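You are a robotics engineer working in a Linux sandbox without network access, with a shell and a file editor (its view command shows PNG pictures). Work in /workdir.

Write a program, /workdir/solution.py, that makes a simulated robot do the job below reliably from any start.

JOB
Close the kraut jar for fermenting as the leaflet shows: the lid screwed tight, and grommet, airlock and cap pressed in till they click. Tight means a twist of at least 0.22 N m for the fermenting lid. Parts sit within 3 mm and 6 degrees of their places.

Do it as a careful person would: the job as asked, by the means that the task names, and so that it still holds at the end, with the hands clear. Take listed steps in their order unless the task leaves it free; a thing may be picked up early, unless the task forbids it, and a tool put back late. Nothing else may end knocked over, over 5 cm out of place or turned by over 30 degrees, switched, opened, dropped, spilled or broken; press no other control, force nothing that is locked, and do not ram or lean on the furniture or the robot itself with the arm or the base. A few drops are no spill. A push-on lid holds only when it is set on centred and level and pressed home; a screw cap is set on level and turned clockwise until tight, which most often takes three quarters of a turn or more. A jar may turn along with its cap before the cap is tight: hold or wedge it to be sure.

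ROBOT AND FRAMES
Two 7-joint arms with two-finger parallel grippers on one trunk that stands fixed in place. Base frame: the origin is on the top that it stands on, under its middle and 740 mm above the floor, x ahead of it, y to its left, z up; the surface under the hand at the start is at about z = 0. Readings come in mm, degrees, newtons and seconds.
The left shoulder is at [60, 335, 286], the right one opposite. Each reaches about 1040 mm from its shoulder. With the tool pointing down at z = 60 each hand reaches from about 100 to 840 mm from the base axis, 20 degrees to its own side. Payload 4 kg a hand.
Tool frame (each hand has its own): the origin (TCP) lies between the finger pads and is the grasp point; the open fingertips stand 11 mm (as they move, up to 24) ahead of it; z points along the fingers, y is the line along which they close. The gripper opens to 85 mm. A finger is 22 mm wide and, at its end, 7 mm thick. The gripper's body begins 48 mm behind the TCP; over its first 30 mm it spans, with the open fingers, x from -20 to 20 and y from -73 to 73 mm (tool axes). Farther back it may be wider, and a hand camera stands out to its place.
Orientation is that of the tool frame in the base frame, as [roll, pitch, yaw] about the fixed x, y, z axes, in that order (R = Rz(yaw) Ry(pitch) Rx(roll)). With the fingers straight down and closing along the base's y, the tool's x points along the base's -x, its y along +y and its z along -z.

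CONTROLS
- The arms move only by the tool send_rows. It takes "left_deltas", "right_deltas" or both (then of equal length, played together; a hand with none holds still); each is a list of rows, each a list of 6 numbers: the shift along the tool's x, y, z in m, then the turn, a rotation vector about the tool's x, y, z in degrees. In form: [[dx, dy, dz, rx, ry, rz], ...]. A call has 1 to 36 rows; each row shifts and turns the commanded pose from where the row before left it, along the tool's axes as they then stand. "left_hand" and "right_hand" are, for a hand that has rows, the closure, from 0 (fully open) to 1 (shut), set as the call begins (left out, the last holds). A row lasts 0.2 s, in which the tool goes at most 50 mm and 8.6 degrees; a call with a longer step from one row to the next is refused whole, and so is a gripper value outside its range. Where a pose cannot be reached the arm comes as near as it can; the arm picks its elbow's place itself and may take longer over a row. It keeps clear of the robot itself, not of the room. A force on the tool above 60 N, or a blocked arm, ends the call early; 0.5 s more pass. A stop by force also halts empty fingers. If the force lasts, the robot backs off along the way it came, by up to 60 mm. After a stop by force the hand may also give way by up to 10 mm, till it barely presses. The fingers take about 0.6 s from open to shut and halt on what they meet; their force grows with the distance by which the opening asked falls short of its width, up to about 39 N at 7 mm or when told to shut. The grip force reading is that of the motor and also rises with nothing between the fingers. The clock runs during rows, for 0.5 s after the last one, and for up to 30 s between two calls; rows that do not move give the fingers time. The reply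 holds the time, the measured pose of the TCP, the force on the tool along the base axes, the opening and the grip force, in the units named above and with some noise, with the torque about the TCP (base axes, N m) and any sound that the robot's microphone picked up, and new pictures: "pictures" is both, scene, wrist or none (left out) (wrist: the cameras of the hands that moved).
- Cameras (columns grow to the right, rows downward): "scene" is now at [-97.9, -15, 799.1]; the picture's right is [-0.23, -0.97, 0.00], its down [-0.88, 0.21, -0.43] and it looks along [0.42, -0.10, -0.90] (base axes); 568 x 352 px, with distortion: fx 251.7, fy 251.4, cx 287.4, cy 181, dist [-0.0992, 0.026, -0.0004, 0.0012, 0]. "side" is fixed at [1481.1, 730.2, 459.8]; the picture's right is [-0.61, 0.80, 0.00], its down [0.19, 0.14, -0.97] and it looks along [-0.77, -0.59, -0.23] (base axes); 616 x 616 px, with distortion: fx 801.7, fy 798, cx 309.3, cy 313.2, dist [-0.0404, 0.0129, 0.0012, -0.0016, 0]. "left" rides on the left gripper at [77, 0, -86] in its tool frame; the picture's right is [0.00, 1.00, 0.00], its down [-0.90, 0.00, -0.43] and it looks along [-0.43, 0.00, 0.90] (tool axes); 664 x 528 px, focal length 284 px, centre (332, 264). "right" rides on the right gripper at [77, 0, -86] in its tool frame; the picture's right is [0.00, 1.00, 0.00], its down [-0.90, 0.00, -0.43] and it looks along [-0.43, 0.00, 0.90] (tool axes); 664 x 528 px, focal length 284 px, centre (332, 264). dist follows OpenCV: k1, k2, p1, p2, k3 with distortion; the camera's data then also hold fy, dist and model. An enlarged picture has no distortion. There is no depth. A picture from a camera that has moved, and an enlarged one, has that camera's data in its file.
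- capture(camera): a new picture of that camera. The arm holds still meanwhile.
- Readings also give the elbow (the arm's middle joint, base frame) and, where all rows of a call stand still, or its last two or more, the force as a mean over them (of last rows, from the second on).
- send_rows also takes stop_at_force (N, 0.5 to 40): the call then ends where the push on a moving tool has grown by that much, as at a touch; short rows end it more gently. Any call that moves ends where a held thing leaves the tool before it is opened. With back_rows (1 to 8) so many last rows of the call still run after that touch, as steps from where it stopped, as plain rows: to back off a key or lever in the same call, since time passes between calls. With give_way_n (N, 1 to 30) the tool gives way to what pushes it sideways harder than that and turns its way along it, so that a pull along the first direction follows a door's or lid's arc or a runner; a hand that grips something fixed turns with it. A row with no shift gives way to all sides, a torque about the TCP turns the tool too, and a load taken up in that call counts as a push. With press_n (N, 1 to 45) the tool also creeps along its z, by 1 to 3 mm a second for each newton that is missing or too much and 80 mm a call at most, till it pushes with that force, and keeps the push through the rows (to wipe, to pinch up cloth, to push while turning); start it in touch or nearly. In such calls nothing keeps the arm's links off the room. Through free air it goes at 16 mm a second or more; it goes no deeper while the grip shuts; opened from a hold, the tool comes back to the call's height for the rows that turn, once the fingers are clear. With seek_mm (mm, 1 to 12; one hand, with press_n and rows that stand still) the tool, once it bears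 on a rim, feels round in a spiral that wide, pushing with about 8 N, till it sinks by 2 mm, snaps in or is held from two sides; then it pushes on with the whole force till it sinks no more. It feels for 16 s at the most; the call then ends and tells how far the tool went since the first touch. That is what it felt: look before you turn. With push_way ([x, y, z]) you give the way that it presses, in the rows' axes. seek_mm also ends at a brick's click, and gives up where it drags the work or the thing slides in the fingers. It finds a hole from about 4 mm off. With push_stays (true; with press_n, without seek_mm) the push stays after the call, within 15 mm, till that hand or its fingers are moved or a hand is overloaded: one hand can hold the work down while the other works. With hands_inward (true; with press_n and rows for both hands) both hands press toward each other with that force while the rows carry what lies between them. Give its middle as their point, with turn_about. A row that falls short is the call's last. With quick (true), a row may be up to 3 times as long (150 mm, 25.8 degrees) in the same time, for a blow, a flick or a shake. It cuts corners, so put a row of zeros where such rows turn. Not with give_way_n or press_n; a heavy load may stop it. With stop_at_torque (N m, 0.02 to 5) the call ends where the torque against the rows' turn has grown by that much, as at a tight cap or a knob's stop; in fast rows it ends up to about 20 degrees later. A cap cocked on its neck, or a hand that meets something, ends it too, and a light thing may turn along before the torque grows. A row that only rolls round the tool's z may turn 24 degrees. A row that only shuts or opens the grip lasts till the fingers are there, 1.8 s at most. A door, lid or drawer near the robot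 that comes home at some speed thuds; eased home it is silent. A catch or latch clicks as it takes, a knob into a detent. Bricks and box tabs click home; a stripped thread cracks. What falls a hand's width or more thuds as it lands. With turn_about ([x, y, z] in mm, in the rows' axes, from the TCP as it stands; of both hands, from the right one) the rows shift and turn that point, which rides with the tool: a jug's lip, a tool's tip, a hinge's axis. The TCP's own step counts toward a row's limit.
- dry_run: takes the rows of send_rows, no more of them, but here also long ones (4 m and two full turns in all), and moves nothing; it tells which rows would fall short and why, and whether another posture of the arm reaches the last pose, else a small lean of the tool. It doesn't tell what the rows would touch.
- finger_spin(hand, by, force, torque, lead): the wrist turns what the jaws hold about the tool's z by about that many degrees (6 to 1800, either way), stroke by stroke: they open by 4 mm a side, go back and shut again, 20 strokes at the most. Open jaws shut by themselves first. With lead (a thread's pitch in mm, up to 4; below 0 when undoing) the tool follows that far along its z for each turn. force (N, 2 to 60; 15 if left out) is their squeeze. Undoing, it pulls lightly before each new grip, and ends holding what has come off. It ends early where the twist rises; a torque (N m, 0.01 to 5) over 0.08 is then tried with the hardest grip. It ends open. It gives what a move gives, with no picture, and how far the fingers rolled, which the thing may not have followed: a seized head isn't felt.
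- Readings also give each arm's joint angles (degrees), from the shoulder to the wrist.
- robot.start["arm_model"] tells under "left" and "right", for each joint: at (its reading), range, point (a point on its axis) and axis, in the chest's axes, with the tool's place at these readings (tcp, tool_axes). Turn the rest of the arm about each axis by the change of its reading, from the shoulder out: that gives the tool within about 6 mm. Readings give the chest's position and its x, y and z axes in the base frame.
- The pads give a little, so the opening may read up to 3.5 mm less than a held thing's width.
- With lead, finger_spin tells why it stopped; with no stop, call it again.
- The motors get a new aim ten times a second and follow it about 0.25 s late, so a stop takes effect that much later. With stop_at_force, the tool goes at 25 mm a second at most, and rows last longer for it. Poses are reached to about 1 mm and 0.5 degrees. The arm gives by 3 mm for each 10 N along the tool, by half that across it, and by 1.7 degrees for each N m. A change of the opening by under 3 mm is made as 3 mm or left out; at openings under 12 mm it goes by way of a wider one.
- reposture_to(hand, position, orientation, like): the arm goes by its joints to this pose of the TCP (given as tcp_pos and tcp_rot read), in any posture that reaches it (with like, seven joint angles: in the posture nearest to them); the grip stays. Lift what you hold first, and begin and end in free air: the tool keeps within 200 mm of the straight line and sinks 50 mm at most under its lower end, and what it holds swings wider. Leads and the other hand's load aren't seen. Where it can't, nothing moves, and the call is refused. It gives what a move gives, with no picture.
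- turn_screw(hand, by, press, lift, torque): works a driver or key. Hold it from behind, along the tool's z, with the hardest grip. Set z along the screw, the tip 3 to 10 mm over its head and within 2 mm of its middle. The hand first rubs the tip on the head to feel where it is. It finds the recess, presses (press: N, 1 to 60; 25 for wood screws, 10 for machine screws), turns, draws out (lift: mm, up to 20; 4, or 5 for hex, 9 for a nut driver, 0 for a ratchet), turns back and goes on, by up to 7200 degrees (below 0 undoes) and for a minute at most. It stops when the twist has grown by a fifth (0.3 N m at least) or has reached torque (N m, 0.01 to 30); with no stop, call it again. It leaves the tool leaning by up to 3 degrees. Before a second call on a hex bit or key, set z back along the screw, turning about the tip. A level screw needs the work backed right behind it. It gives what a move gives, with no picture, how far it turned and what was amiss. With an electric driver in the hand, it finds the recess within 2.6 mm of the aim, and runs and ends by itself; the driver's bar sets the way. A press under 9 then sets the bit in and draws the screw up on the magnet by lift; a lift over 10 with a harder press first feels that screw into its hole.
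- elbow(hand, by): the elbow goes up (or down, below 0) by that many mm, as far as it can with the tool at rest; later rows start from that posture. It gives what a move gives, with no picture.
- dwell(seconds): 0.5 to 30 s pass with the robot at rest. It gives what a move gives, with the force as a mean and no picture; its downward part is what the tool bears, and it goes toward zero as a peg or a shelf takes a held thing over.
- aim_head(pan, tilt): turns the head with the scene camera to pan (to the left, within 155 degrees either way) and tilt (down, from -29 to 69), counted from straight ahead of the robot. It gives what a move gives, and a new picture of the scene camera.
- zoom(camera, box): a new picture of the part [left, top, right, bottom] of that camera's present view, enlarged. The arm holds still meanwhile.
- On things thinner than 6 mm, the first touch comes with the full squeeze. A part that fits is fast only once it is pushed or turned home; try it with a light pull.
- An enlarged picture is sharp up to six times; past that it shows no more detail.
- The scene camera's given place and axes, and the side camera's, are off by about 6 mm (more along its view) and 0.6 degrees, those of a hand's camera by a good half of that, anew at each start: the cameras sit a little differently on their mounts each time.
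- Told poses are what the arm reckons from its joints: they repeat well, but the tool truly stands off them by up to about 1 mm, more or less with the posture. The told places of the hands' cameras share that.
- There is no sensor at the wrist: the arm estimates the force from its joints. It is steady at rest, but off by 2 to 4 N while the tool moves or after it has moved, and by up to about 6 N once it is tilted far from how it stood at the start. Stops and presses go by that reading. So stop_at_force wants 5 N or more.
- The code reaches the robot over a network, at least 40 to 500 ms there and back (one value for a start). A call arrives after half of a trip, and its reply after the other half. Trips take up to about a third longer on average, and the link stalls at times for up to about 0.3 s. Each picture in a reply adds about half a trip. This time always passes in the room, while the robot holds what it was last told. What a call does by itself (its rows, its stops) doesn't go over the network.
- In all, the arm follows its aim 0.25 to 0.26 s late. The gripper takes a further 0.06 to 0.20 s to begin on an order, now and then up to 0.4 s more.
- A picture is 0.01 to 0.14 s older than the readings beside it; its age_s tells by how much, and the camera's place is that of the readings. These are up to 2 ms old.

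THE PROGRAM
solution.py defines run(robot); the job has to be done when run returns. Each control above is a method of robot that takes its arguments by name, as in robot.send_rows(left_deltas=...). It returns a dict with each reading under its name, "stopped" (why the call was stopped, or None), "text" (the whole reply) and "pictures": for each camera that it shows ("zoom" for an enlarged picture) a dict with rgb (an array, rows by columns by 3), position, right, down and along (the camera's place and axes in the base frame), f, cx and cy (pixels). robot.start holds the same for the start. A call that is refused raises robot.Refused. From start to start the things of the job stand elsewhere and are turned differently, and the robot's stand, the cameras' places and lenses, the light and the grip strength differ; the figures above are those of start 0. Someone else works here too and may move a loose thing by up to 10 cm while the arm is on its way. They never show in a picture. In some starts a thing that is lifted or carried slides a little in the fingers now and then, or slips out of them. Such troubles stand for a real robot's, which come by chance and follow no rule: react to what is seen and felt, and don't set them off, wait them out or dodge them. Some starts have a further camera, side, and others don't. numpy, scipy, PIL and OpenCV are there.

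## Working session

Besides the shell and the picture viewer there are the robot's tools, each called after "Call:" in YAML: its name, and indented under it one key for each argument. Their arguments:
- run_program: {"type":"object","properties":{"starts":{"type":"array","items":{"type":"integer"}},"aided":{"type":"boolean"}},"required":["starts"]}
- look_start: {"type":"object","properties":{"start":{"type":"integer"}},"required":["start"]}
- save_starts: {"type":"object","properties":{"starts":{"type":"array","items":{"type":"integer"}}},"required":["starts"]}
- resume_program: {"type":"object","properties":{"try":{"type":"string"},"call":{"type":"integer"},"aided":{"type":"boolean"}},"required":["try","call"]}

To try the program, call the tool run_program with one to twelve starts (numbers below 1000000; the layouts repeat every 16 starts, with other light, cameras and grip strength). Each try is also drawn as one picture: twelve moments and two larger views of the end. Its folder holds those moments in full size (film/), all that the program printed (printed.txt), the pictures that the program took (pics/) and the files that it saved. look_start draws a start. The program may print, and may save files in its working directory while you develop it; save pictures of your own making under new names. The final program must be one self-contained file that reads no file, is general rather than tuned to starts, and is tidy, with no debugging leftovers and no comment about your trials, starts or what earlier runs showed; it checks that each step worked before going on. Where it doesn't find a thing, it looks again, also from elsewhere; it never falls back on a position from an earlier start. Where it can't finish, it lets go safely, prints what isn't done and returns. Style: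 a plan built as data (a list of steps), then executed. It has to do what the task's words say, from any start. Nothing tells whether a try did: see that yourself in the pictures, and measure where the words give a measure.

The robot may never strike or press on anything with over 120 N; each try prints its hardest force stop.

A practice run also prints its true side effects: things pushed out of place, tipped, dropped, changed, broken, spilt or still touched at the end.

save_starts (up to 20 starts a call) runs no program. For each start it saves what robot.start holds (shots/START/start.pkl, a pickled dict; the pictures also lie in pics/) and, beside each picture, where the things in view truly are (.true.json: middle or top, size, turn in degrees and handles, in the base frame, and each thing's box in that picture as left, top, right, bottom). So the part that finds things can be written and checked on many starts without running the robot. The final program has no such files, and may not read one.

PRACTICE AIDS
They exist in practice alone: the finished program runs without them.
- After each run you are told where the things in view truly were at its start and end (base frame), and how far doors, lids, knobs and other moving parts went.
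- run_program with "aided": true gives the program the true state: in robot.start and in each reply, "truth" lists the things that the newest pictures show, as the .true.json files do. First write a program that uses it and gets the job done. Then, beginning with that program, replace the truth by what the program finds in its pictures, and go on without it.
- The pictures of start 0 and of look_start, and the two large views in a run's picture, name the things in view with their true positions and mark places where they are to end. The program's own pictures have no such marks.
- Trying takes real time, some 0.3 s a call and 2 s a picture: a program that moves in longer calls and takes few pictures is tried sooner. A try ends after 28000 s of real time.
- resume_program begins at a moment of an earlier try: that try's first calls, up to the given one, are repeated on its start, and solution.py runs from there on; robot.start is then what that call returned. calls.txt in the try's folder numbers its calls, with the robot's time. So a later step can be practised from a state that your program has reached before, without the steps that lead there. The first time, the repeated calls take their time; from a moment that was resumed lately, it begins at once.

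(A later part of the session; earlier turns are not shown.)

Call:
run_program:
  starts: [210,211,212,213,214,215,216,217,218,219,220,221]

```text
start 210: the program ran to its end; ended at 728 s after 297 calls; force stops 0; side effects: none; picture: runs/079_start210/film.png
truly, at the start (base frame, mm): stemmed press plate middle [156.0, -2.0, 20.0], turned -41.0 degrees; stoneware weight middle [255.0, -212.0, 13.0], turned -164.0 degrees; lip seal middle [392.0, 104.0, 6.0], turned 79.0 degrees; airlock bell middle [363.0, -13.0, 16.0], turned 103.0 degrees; fermenting lid middle [167.0, 173.0, 19.0], turned -111.0 degrees; rubber grommet middle [614.0, -91.0, 10.0], turned 88.0 degrees; airlock cup middle [662.0, -370.0, 19.0], turned 147.0 degrees; airlock cap middle [516.0, -11.0, 7.0], turned -49.0 degrees; fermenting jar leaflet middle [447.0, 310.0, 133.0], turned -44.0 degrees; square kraut jar middle [404.0, -107.0, 68.0], turned -45.0 degrees; airlock block middle [553.0, -185.0, 12.0], turned -45.0 degrees
truly, at the end (base frame, mm): stemmed press plate middle [406.0, -108.0, 105.0], turned -25.0 degrees; stoneware weight middle [406.0, -107.0, 102.0], turned -147.0 degrees; lip seal middle [405.0, -108.0, 132.0], turned 64.0 degrees; airlock bell middle [363.0, -13.0, 16.0], turned 103.0 degrees; fermenting lid middle [399.0, -92.0, 150.0], turned -155.0 degrees; rubber grommet middle [614.0, -91.0, 10.0], turned 88.0 degrees; airlock cup middle [662.0, -370.0, 19.0], turned 147.0 degrees; airlock cap middle [516.0, -11.0, 7.0], turned -49.0 degrees; fermenting jar leaflet middle [447.0, 310.0, 133.0], turned -44.0 degrees; square kraut jar middle [404.0, -107.0, 68.0], turned -45.0 degrees
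the plate is in place
the weight is in place
the plate is in place
the seal is in place
the plate is in place
lid: the lid left the fingers
lid: it is not on the jar
giving up: the lid is not to be found
not done: lid, plate, weight, grommet, cup, bell, cap

start 211: the program ran to its end; ended at 820 s after 402 calls; force stops 0; side effects: none; picture: runs/079_start211/film.png
truly, at the start (base frame, mm): stemmed press plate middle [224.0, 75.0, 20.0], turned -64.0 degrees; stoneware weight middle [133.0, -157.0, 13.0], turned -95.0 degrees; lip seal middle [411.0, 117.0, 6.0], turned -28.0 degrees; airlock bell middle [239.0, -255.0, 16.0], turned -85.0 degrees; fermenting lid middle [192.0, 248.0, 19.0], turned -20.0 degrees; rubber grommet middle [239.0, -115.0, 10.0], turned -17.0 degrees; airlock cup middle [492.0, -292.0, 19.0], turned 146.0 degrees; airlock cap middle [687.0, -162.0, 7.0], turned -137.0 degrees; fermenting jar leaflet middle [432.0, 339.0, 133.0], turned -46.0 degrees; square kraut jar middle [334.0, -37.0, 68.0], turned -45.0 degrees; airlock block middle [482.0, -115.0, 12.0], turned -45.0 degrees
truly, at the end (base frame, mm): stemmed press plate middle [334.0, -35.0, 105.0], turned -95.0 degrees; stoneware weight middle [334.0, -35.0, 102.0], turned -83.0 degrees; lip seal middle [334.0, -37.0, 132.0], turned -90.0 degrees; airlock bell middle [333.0, -37.0, 201.0], turned -21.0 degrees; fermenting lid middle [334.0, -36.0, 141.0], turned 121.0 degrees; rubber grommet middle [334.0, -36.0, 160.0], turned 15.0 degrees; airlock cup middle [334.0, -36.0, 185.0], turned -68.0 degrees; airlock cap middle [334.0, -36.0, 217.0], turned -123.0 degrees; fermenting jar leaflet middle [432.0, 339.0, 133.0], turned -46.0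 degrees; square kraut jar middle [334.0, -36.0, 68.0], turned -46.0 degrees
the plate is in place
weight: the fingers shut to 0 mm and not on the weight
weight: it is no longer where it was
the weight is in place
the plate is in place
the seal is in place
the plate is in place
the lid is in place
the plate is in place
the weight is in place
the grommet is in place
the cup is in place
the bell is in place
the cap is in place
the jar is closed

start 212: the program ran to its end; ended at 754 s after 359 calls; force stops 0; side effects: none; picture: runs/079_start212/film.png
truly, at the start (base frame, mm): stemmed press plate middle [537.0, 110.0, 20.0], turned -8.0 degrees; stoneware weight middle [622.0, 31.0, 13.0], turned 27.0 degrees; lip seal middle [630.0, -179.0, 6.0], turned -48.0 degrees; airlock bell middle [426.0, 138.0, 16.0], turned 64.0 degrees; fermenting lid middle [802.0, -106.0, 19.0], turned 118.0 degrees; rubber grommet middle [320.0, -18.0, 10.0], turned 119.0 degrees; airlock cup middle [384.0, -180.0, 19.0], turned -20.0 degrees; airlock cap middle [151.0, -4.0, 7.0], turned 41.0 degrees; square kraut jar middle [438.0, -60.0, 68.0], turned 180.0 degrees; fermenting jar leaflet middle [660.0, -374.0, 133.0], turned -179.0 degrees; airlock block middle [278.0, -110.0, 12.0], turned 180.0 degrees
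truly, at the end (base frame, mm): stemmed press plate middle [437.0, -59.0, 105.0], turned -23.0 degrees; stoneware weight middle [436.0, -59.0, 102.0], turned 10.0 degrees; lip seal middle [438.0, -61.0, 132.0], turned -19.0 degrees; airlock bell middle [438.0, -61.0, 201.0], turned 53.0 degrees; fermenting lid middle [438.0, -60.0, 141.0], turned -58.0 degrees; rubber grommet middle [438.0, -60.0, 160.0], turned 103.0 degrees; airlock cup middle [438.0, -60.0, 185.0], turned 155.0 degrees; airlock cap middle [438.0, -60.0, 217.0], turned -4.0 degrees; airlock block middle [278.0, -110.0, 12.0], turned 180.0 degrees; square kraut jar middle [438.0, -60.0, 68.0], turned 180.0 degrees
the plate is in place
the weight is in place
the plate is in place
the seal is in place
the plate is in place
the lid is in place
the plate is in place
the weight is in place
the grommet is in place
the cup is in place
the bell is in place
the cap is in place
the jar is closed

start 213: the program ran to its end; ended at 794 s after 375 calls; force stops 0; side effects: none; picture: runs/079_start213/film.png
truly, at the start (base frame, mm): stemmed press plate middle [316.0, 97.0, 20.0], turned -103.0 degrees; stoneware weight middle [493.0, 101.0, 13.0], turned 75.0 degrees; lip seal middle [599.0, 67.0, 6.0], turned -40.0 degrees; airlock bell middle [412.0, 110.0, 16.0], turned 94.0 degrees; fermenting lid middle [450.0, -139.0, 19.0], turned 45.0 degrees; rubber grommet middle [180.0, -247.0, 10.0], turned -168.0 degrees; airlock cup middle [194.0, -179.0, 19.0], turned 163.0 degrees; airlock cap middle [151.0, -39.0, 7.0], turned -82.0 degrees; square kraut jar middle [438.0, -10.0, 68.0], turned 180.0 degrees; fermenting jar leaflet middle [641.0, -329.0, 133.0], turned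 180.0 degrees; airlock block middle [263.0, -88.0, 12.0], turned 162.0 degrees
truly, at the end (base frame, mm): stemmed press plate middle [438.0, -10.0, 105.0], turned -147.0 degrees; stoneware weight middle [438.0, -10.0, 102.0], turned 75.0 degrees; lip seal middle [438.0, -10.0, 132.0], turned -53.0 degrees; airlock bell middle [438.0, -10.0, 201.0], turned 82.0 degrees; fermenting lid middle [438.0, -10.0, 141.0], turned -127.0 degrees; rubber grommet middle [438.0, -10.0, 160.0], turned -140.0 degrees; airlock cup middle [438.0, -10.0, 185.0], turned -88.0 degrees; airlock cap middle [438.0, -10.0, 217.0], turned -51.0 degrees; airlock block middle [263.0, -88.0, 12.0], turned 162.0 degrees
the plate is in place
the weight is in place
the plate is in place
the seal is in place
the plate is in place
the lid is in place
the plate is in place
the weight is in place
the grommet is in place
the cup is in place
the bell is in place
the cap is in place
the jar is closed

start 214: the program ran to its end; ended at 735 s after 376 calls; force stops 0; side effects: none; picture: runs/079_start214/film.png
truly, at the start (base frame, mm): stemmed press plate middle [438.0, -156.0, 20.0], turned -120.0 degrees; stoneware weight middle [564.0, 8.0, 13.0], turned 100.0 degrees; lip seal middle [428.0, 220.0, 6.0], turned -47.0 degrees; airlock bell middle [119.0, 7.0, 16.0], turned 105.0 degrees; fermenting lid middle [799.0, -47.0, 19.0], turned 119.0 degrees; rubber grommet middle [128.0, 123.0, 10.0], turned 111.0 degrees; airlock cup middle [203.0, -110.0, 19.0], turned -168.0 degrees; airlock cap middle [199.0, 14.0, 7.0], turned 103.0 degrees; square kraut jar middle [438.0, -10.0, 68.0], turned 180.0 degrees; airlock block middle [278.0, -60.0, 12.0], turned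 180.0 degrees; fermenting jar leaflet middle [731.0, -267.0, 133.0], turned 170.0 degrees
truly, at the end (base frame, mm): stemmed press plate middle [438.0, -10.0, 105.0], turned -120.0 degrees; stoneware weight middle [438.0, -10.0, 102.0], turned 74.0 degrees; lip seal middle [439.0, -10.0, 132.0], turned -64.0 degrees; airlock bell middle [438.0, -9.0, 201.0], turned 74.0 degrees; fermenting lid middle [438.0, -10.0, 141.0], turned -39.0 degrees; rubber grommet middle [438.0, -10.0, 160.0], turned 68.0 degrees; airlock cup middle [438.0, -10.0, 185.0], turned -169.0 degrees; airlock cap middle [438.0, -10.0, 217.0], turned 58.0 degrees; airlock block middle [278.0, -60.0, 12.0], turned 180.0 degrees
the plate is in place
the weight is in place
the plate is in place
the seal is in place
the plate is in place
the lid is in place
the plate is in place
the weight is in place
the grommet is in place
the cup is in place
the bell is in place
cap: it stands on a rim
the cap is in place
the jar is closed

start 215: the program ran to its end; ended at 727 s after 364 calls; force stops 0; side effects: none; picture: runs/079_start215/film.png
truly, at the start (base frame, mm): stemmed press plate middle [478.0, 188.0, 20.0], turned 165.0 degrees; stoneware weight middle [448.0, 100.0, 13.0], turned 160.0 degrees; lip seal middle [556.0, -165.0, 6.0], turned -84.0 degrees; airlock bell middle [412.0, -116.0, 16.0], turned -3.0 degrees; fermenting lid middle [698.0, -13.0, 19.0], turned 40.0 degrees; rubber grommet middle [360.0, -213.0, 10.0], turned 0.0 degrees; airlock cup middle [163.0, -17.0, 19.0], turned -70.0 degrees; airlock cap middle [353.0, 133.0, 7.0], turned -91.0 degrees; square kraut jar middle [438.0, -10.0, 68.0], turned 180.0 degrees; airlock block middle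 [278.0, -60.0, 12.0], turned 180.0 degrees
truly, at the end (base frame, mm): stemmed press plate middle [439.0, -10.0, 105.0], turned 150.0 degrees; stoneware weight middle [439.0, -10.0, 102.0], turned 134.0 degrees; lip seal middle [438.0, -10.0, 132.0], turned -56.0 degrees; airlock bell middle [439.0, -10.0, 201.0], turned 25.0 degrees; fermenting lid middle [438.0, -10.0, 141.0], turned -132.0 degrees; rubber grommet middle [438.0, -10.0, 160.0], turned 30.0 degrees; airlock cup middle [438.0, -10.0, 185.0], turned -165.0 degrees; airlock cap middle [438.0, -10.0, 217.0], turned -106.0 degrees; airlock block middle [278.0, -60.0, 12.0], turned 180.0 degrees
the plate is in place
the weight is in place
the plate is in place
the seal is in place
the plate is in place
the lid is in place
the plate is in place
the weight is in place
the grommet is in place
the cup is in place
the bell is in place
the cap is in place
the jar is closed

start 216: the program ran to its end; ended at 934 s after 422 calls; force stops 0; side effects: none; picture: runs/079_start216/film.png
truly, at the start (base frame, mm): stemmed press plate middle [463.0, 46.0, 20.0], turned -153.0 degrees; stoneware weight middle [512.0, -49.0, 13.0], turned 139.0 degrees; lip seal middle [656.0, 103.0, 6.0], turned -82.0 degrees; airlock bell middle [483.0, -127.0, 16.0], turned -52.0 degrees; fermenting lid middle [738.0, -147.0, 19.0], turned 36.0 degrees; rubber grommet middle [227.0, 30.0, 10.0], turned -104.0 degrees; airlock cup middle [400.0, 151.0, 19.0], turned -99.0 degrees; airlock cap middle [125.0, -40.0, 7.0], turned 16.0 degrees; square kraut jar middle [388.0, -60.0, 68.0], turned 180.0 degrees; airlock block middle [228.0, -110.0, 12.0], turned 180.0 degrees; fermenting jar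 leaflet middle [630.0, -360.0, 133.0], turned 179.0 degrees
truly, at the end (base frame, mm): stemmed press plate middle [388.0, -61.0, 105.0], turned -152.0 degrees; stoneware weight middle [388.0, -61.0, 102.0], turned 150.0 degrees; lip seal middle [388.0, -61.0, 132.0], turned -111.0 degrees; airlock bell middle [388.0, -60.0, 201.0], turned -35.0 degrees; fermenting lid middle [388.0, -60.0, 141.0], turned -128.0 degrees; rubber grommet middle [388.0, -60.0, 160.0], turned -135.0 degrees; airlock cup middle [388.0, -60.0, 185.0], turned -165.0 degrees; airlock cap middle [388.0, -60.0, 217.0], turned 47.0 degrees; square kraut jar middle [388.0, -60.0, 68.0], turned -178.0 degrees; airlock block middle [228.0, -110.0, 12.0], turned 180.0 degrees
plate: the fingers shut to 0 mm and not on the plate
plate: it is no longer where it was
the plate is in place
the weight is in place
the plate is in place
the seal is in place
the plate is in place
lid: the lid left the fingers
lid: the lid left the fingers
the lid is in place
the plate is in place
the weight is in place
the grommet is in place
the cup is in place
the bell is in place
the cap is in place
the jar is closed

start 217: the program ran to its end; ended at 761 s after 393 calls; force stops 0; side effects: none; picture: runs/079_start217/film.png
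truly, at the start (base frame, mm): stemmed press plate middle [632.0, 79.0, 20.0], turned 158.0 degrees; stoneware weight middle [712.0, -92.0, 13.0], turned -164.0 degrees; lip seal middle [604.0, -54.0, 6.0], turned -88.0 degrees; airlock bell middle [238.0, -182.0, 16.0], turned 145.0 degrees; fermenting lid middle [840.0, -4.0, 19.0], turned -99.0 degrees; rubber grommet middle [519.0, -78.0, 10.0], turned 151.0 degrees; airlock cup middle [221.0, 39.0, 19.0], turned 109.0 degrees; airlock cap middle [219.0, -250.0, 7.0], turned -19.0 degrees; fermenting jar leaflet middle [636.0, -306.0, 133.0], turned 175.0 degrees; square kraut jar middle [438.0, -10.0, 68.0], turned 180.0 degrees; airlock block middle [278.0, -60.0, 12.0], turned 180.0 degrees
truly, at the end (base frame, mm): stemmed press plate middle [437.0, -10.0, 105.0], turned 146.0 degrees; stoneware weight middle [438.0, -10.0, 102.0], turned -134.0 degrees; lip seal middle [438.0, -10.0, 132.0], turned -75.0 degrees; airlock bell middle [438.0, -10.0, 201.0], turned 177.0 degrees; fermenting lid middle [437.0, -10.0, 141.0], turned 92.0 degrees; rubber grommet middle [437.0, -10.0, 160.0], turned 165.0 degrees; airlock cup middle [437.0, -10.0, 185.0], turned 165.0 degrees; airlock cap middle [437.0, -10.0, 217.0], turned 12.0 degrees; airlock block middle [278.0, -60.0, 12.0], turned 180.0 degrees
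the plate is in place
the weight is in place
the plate is in place
the seal is in place
the plate is in place
the lid is in place
the plate is in place
the weight is in place
the grommet is in place
the cup is in place
the bell is in place
the cap is in place
the jar is closed

start 218: the program ran to its end; ended at 766 s after 374 calls; force stops 0; side effects: none; picture: runs/079_start218/film.png
truly, at the start (base frame, mm): stemmed press plate middle [719.0, 41.0, 20.0], turned 102.0 degrees; stoneware weight middle [455.0, 199.0, 13.0], turned -84.0 degrees; lip seal middle [383.0, -188.0, 6.0], turned 109.0 degrees; airlock bell middle [175.0, -31.0, 16.0], turned 90.0 degrees; fermenting lid middle [607.0, -126.0, 19.0], turned -14.0 degrees; rubber grommet middle [272.0, 116.0, 10.0], turned -62.0 degrees; airlock cup middle [362.0, 154.0, 19.0], turned -38.0 degrees; airlock cap middle [190.0, -145.0, 7.0], turned -159.0 degrees; square kraut jar middle [438.0, -10.0, 68.0], turned 180.0 degrees; airlock block middle [278.0, -60.0, 12.0], turned 180.0 degrees; fermenting jar leaflet middle [678.0, -340.0, 133.0], turned -178.0 degrees
truly, at the end (base frame, mm): stemmed press plate middle [438.0, -10.0, 105.0], turned 73.0 degrees; stoneware weight middle [439.0, -9.0, 102.0], turned -116.0 degrees; lip seal middle [438.0, -10.0, 132.0], turned -165.0 degrees; airlock bell middle [438.0, -10.0, 201.0], turned 120.0 degrees; fermenting lid middle [438.0, -10.0, 141.0], turned 179.0 degrees; rubber grommet middle [438.0, -10.0, 160.0], turned -75.0 degrees; airlock cup middle [438.0, -10.0, 185.0], turned -167.0 degrees; airlock cap middle [438.0, -10.0, 217.0], turned -114.0 degrees; airlock block middle [278.0, -60.0, 12.0], turned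 180.0 degrees
the plate is in place
the weight is in place
the plate is in place
the seal is in place
the plate is in place
the lid is in place
the plate is in place
the weight is in place
the grommet is in place
the cup is in place
the bell is in place
the cap is in place
the jar is closed

start 219: the program ran to its end; ended at 885 s after 448 calls; force stops 0; side effects: none; picture: runs/079_start219/film.png
truly, at the start (base frame, mm): stemmed press plate middle [695.0, -134.0, 20.0], turned 90.0 degrees; stoneware weight middle [689.0, 34.0, 13.0], turned 22.0 degrees; lip seal middle [481.0, -123.0, 6.0], turned 91.0 degrees; airlock bell middle [596.0, 96.0, 16.0], turned 51.0 degrees; fermenting lid middle [747.0, 169.0, 19.0], turned -163.0 degrees; rubber grommet middle [383.0, 204.0, 10.0], turned 141.0 degrees; airlock cup middle [180.0, -26.0, 19.0], turned 136.0 degrees; airlock cap middle [314.0, -146.0, 7.0], turned 98.0 degrees; square kraut jar middle [438.0, -10.0, 68.0], turned 180.0 degrees; airlock block middle [278.0, -60.0, 12.0], turned 180.0 degrees
truly, at the end (base frame, mm): stemmed press plate middle [438.0, -10.0, 105.0], turned 106.0 degrees; stoneware weight middle [438.0, -10.0, 102.0], turned 6.0 degrees; lip seal middle [438.0, -10.0, 132.0], turned 127.0 degrees; airlock bell middle [438.0, -10.0, 201.0], turned 29.0 degrees; fermenting lid middle [438.0, -10.0, 141.0], turned -17.0 degrees; rubber grommet middle [438.0, -10.0, 160.0], turned 121.0 degrees; airlock cup middle [438.0, -10.0, 185.0], turned -162.0 degrees; airlock cap middle [438.0, -10.0, 217.0], turned 53.0 degrees; airlock block middle [278.0, -60.0, 12.0], turned 180.0 degrees
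the plate is in place
the weight is in place
the plate is in place
seal: it stands on a rim
seal: it stands on a rim
seal: it stands on a rim
seal: it stands on a rim
seal: the seal left the fingers
the seal is in place
the plate is in place
the lid is in place
the plate is in place
the weight is in place
the grommet is in place
the cup is in place
the bell is in place
the cap is in place
the jar is closed

start 220: the program ran to its end; ended at 1110 s after 525 calls; force stops 0; side effects: none; picture: runs/079_start220/film.png
truly, at the start (base frame, mm): stemmed press plate middle [495.0, 187.0, 20.0], turned -19.0 degrees; stoneware weight middle [678.0, 12.0, 13.0], turned 11.0 degrees; lip seal middle [454.0, -146.0, 6.0], turned -91.0 degrees; airlock bell middle [246.0, 190.0, 16.0], turned -154.0 degrees; fermenting lid middle [705.0, -109.0, 19.0], turned -46.0 degrees; rubber grommet middle [548.0, 109.0, 10.0], turned 31.0 degrees; airlock cup middle [574.0, 41.0, 19.0], turned 120.0 degrees; airlock cap middle [331.0, 75.0, 7.0], turned -90.0 degrees; square kraut jar middle [438.0, -10.0, 68.0], turned 180.0 degrees; airlock block middle [278.0, -60.0, 12.0], turned 180.0 degrees; fermenting jar leaflet middle [740.0, -297.0, 133.0], turned -179.0 degrees
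truly, at the end (base frame, mm): stemmed press plate middle [438.0, -10.0, 105.0], turned -34.0 degrees; stoneware weight middle [438.0, -9.0, 102.0], turned 32.0 degrees; lip seal middle [438.0, -10.0, 132.0], turned -63.0 degrees; airlock bell middle [438.0, -9.0, 201.0], turned 178.0 degrees; fermenting lid middle [438.0, -10.0, 141.0], turned 136.0 degrees; rubber grommet middle [438.0, -10.0, 160.0], turned 30.0 degrees; airlock cup middle [438.0, -10.0, 185.0], turned -90.0 degrees; airlock cap middle [438.0, -10.0, 217.0], turned -90.0 degrees; airlock block middle [278.0, -60.0, 12.0], turned 180.0 degrees
the plate is in place
the weight is in place
the plate is in place
the seal is in place
the plate is in place
the lid is in place
the plate is in place
the weight is 2.8 mm off the middle, so the lid comes off again
the seal is in place
the plate is in place
the lid is in place
the plate is in place
the weight is in place
the grommet is in place
the cup is in place
the bell is in place
cap: it stands on a rim
cap: it stands on a rim
the cap is in place
the jar is closed

start 221: the program ran to its end; ended at 801 s after 383 calls; force stops 0; side effects: none; picture: runs/079_start221/film.png
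truly, at the start (base frame, mm): stemmed press plate middle [666.0, 54.0, 20.0], turned 161.0 degrees; stoneware weight middle [503.0, 92.0, 13.0], turned 45.0 degrees; lip seal middle [576.0, -128.0, 6.0], turned 11.0 degrees; airlock bell middle [216.0, -130.0, 16.0], turned -98.0 degrees; fermenting lid middle [737.0, -148.0, 19.0], turned -112.0 degrees; rubber grommet middle [404.0, -137.0, 10.0], turned -148.0 degrees; airlock cup middle [304.0, 40.0, 19.0], turned -174.0 degrees; airlock cap middle [244.0, 175.0, 7.0], turned 25.0 degrees; square kraut jar middle [438.0, -10.0, 68.0], turned 180.0 degrees; airlock block middle [278.0, -60.0, 12.0], turned 180.0 degrees; fermenting jar leaflet middle [661.0, -338.0, 133.0], turned 179.0 degrees
truly, at the end (base frame, mm): stemmed press plate middle [438.0, -11.0, 105.0], turned 145.0 degrees; stoneware weight middle [439.0, -12.0, 102.0], turned 45.0 degrees; lip seal middle [439.0, -10.0, 132.0], turned 42.0 degrees; airlock bell middle [438.0, -11.0, 201.0], turned -32.0 degrees; fermenting lid middle [438.0, -10.0, 141.0], turned 91.0 degrees; rubber grommet middle [438.0, -10.0, 160.0], turned -103.0 degrees; airlock cup middle [438.0, -10.0, 185.0], turned 162.0 degrees; airlock cap middle [438.0, -10.0, 217.0], turned -5.0 degrees; airlock block middle [278.0, -60.0, 12.0], turned 180.0 degrees
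plate: the fingers shut to 0 mm and not on the plate
plate: it is no longer where it was
the plate is in place
the weight is in place
the plate is in place
the seal is in place
the plate is in place
the lid is in place
the plate is in place
the weight is in place
the grommet is in place
the cup is in place
the bell is in place
the cap is in place
the jar is closed
```

```bash
cd /workdir; ls runs/079_start210 runs/079_start210/film; grep -n "" runs/079_start210/calls.txt | sed -n '135,200p' | cut -c1-200; ls runs/079_start210/pics | tr '\n' ' '
```

```text
runs/079_start210:
calls.txt
film
film.png
pics
printed.txt
solution.py

runs/079_start210/film:
00_0s.png
01_28s.png
02_61s.png
03_86s.png
04_118s.png
05_176s.png
06_240s.png
07_303s.png
08_376s.png
09_467s.png
10_613s.png
11_728s.png
135:135 319.5 s reposture_to
136:136 319.7 s zoom
137:137 325.2 s reposture_to
138:138 325.4 s zoom
139:139 331.1 s reposture_to
140:140 332.4 s send_rows
141:141 334.5 s send_rows
142:142 337.1 s send_rows
143:143 338.8 s send_rows
144:144 340.5 s send_rows
145:145 342.2 s send_rows
146:146 343.9 s send_rows
147:147 345.7 s send_rows
148:148 346.8 s send_rows
149:149 347.7 s send_rows
150:150 348.8 s send_rows
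151:151 349.8 s reposture_to
152:152 350.0 s zoom
153:153 355.6 s reposture_to
154:154 355.8 s zoom
155:155 356.9 s send_rows
156:156 357.9 s reposture_to
157:157 358.1 s zoom
158:158 363.7 s reposture_to
159:159 363.9 s zoom
160:160 365.9 s send_rows
161:161 368.8 s reposture_to
162:162 370.4 s reposture_to
163:163 370.6 s zoom
164:164 371.7 s send_rows
165:165 375.9 s send_rows
166:166 377.7 s send_rows
167:167 379.7 s send_rows
168:168 381.4 s reposture_to
169:169 383.3 s reposture_to
170:170 385.6 s reposture_to
171:171 387.1 s send_rows
172:172 388.9 s reposture_to
173:173 389.1 s zoom
174:174 394.6 s reposture_to
175:175 394.8 s zoom
176:176 396.6 s send_rows
177:177 398.2 s reposture_to
178:178 398.4 s capture
179:179 403.9 s reposture_to
180:180 404.2 s capture
181:181 409.7 s reposture_to
182:182 409.9 s capture
183:183 411.8 s reposture_to
184:184 412.0 s capture
185:185 417.6 s reposture_to
186:186 417.8 s capture
187:187 423.3 s reposture_to
188:188 423.5 s capture
189:189 427.3 s reposture_to
190:190 427.5 s capture
191:191 433.0 s reposture_to
192:192 433.2 s capture
193:193 438.7 s reposture_to
194:194 438.9 s capture
195:195 441.9 s reposture_to
196:196 442.2 s capture
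197:197 449.3 s reposture_to
198:198 451.5 s reposture_to
199:199 451.7 s capture
200:200 455.3 s reposture_to
000_left.json 000_left.png 000_right.json 000_right.png 000_scene.json 000_scene.png 000_side.json 000_side.png 009_right.json 009_right.png 014_left.json 014_left.png 015_scene.json 015_scene.png 018_right.json 018_right.png 021_right.json 021_right.png 024_right.json 024_right.png 027_right.json 027_right.png 032_left.json 032_left.png 035_left.json 035_left.png 038_left.json 038_left.png 041_left.json 041_left.png 043_left.json 043_left.png 044_zoom.json 044_zoom.png 047_left.json 047_left.png 048_zoom.json 048_zoom.png 051_left.json 051_left.png 052_zoom.json 052_zoom.png 057_right.json 057_right.png 058_zoom.json 058_zoom.png 061_right.json 061_right.png 062_zoom.json 062_zoom.png 065_right.json 065_right.png 066_zoom.json 066_zoom.png 073_zoom.json 073_zoom.png 081_zoom.json 081_zoom.png 084_zoom.json 084_zoom.png 092_zoom.json 092_zoom.png 095_zoom.json 095_zoom.png 100_zoom.json 100_zoom.png 109_zoom.json 109_zoom.png 111_zoom.json 111_zoom.png 115_zoom.json 115_zoom.png 122_zoom.json 122_zoom.png 125_zoom.json 125_zoom.png 128_zoom.json 128_zoom.png 130_zoom.json 130_zoom.png 140_zoom.json 140_zoom.png 142_zoom.json 142_zoom.png 147_zoom.json 147_zoom.png 155_zoom.json 155_zoom.png 158_zoom.json 158_zoom.png 166_zoom.json 166_zoom.png 168_zoom.json 168_zoom.png 183_zoom.json 183_zoom.png 186_zoom.json 186_zoom.png 189_zoom.json 189_zoom.png 191_zoom.json 191_zoom.png 195_zoom.json 195_zoom.png 206_zoom.json 206_zoom.png 208_zoom.json 208_zoom.png 212_right.json 212_right.png 214_right.json 214_right.png 216_right.json 216_right.png 218_right.json 218_right.png 221_right.json 221_right.png 223_right.json 223_right.png 225_right.json 225_right.png 227_right.json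 227_right.png 229_right.json 229_right.png 232_right.json 232_right.png 235_right.json 235_right.png 237_right.json 237_right.png 239_right.json 239_right.png 243_right.json 243_right.png 249_left.json 249_left.png 251_left.json 251_left.png 253_left.json 253_left.png 256_left.json 256_left.png 259_left.json 259_left.png 261_left.json 261_left.png 264_zoom.json 264_zoom.png 266_zoom.json 266_zoom.png 268_zoom.json 268_zoom.png 272_right.json 272_right.png 274_right.json 274_right.png 276_right.json 276_right.png 279_zoom.json 279_zoom.png 281_zoom.json 281_zoom.png 284_zoom.json 284_zoom.png 286_right.json 286_right.png 288_right.json 288_right.png 290_right.json 290_right.png 294_zoom.json 294_zoom.png 296_zoom.json 296_zoom.png 299_zoom.json 299_zoom.png 304_right.json 304_right.png 310_right.json 310_right.png 315_left.json 315_left.png 317_left.json 317_left.png 320_left.json 320_left.png 322_left.json 322_left.png 324_left.json 324_left.png 327_left.json 327_left.png 331_left.json 331_left.png 337_left.json 337_left.png 
```

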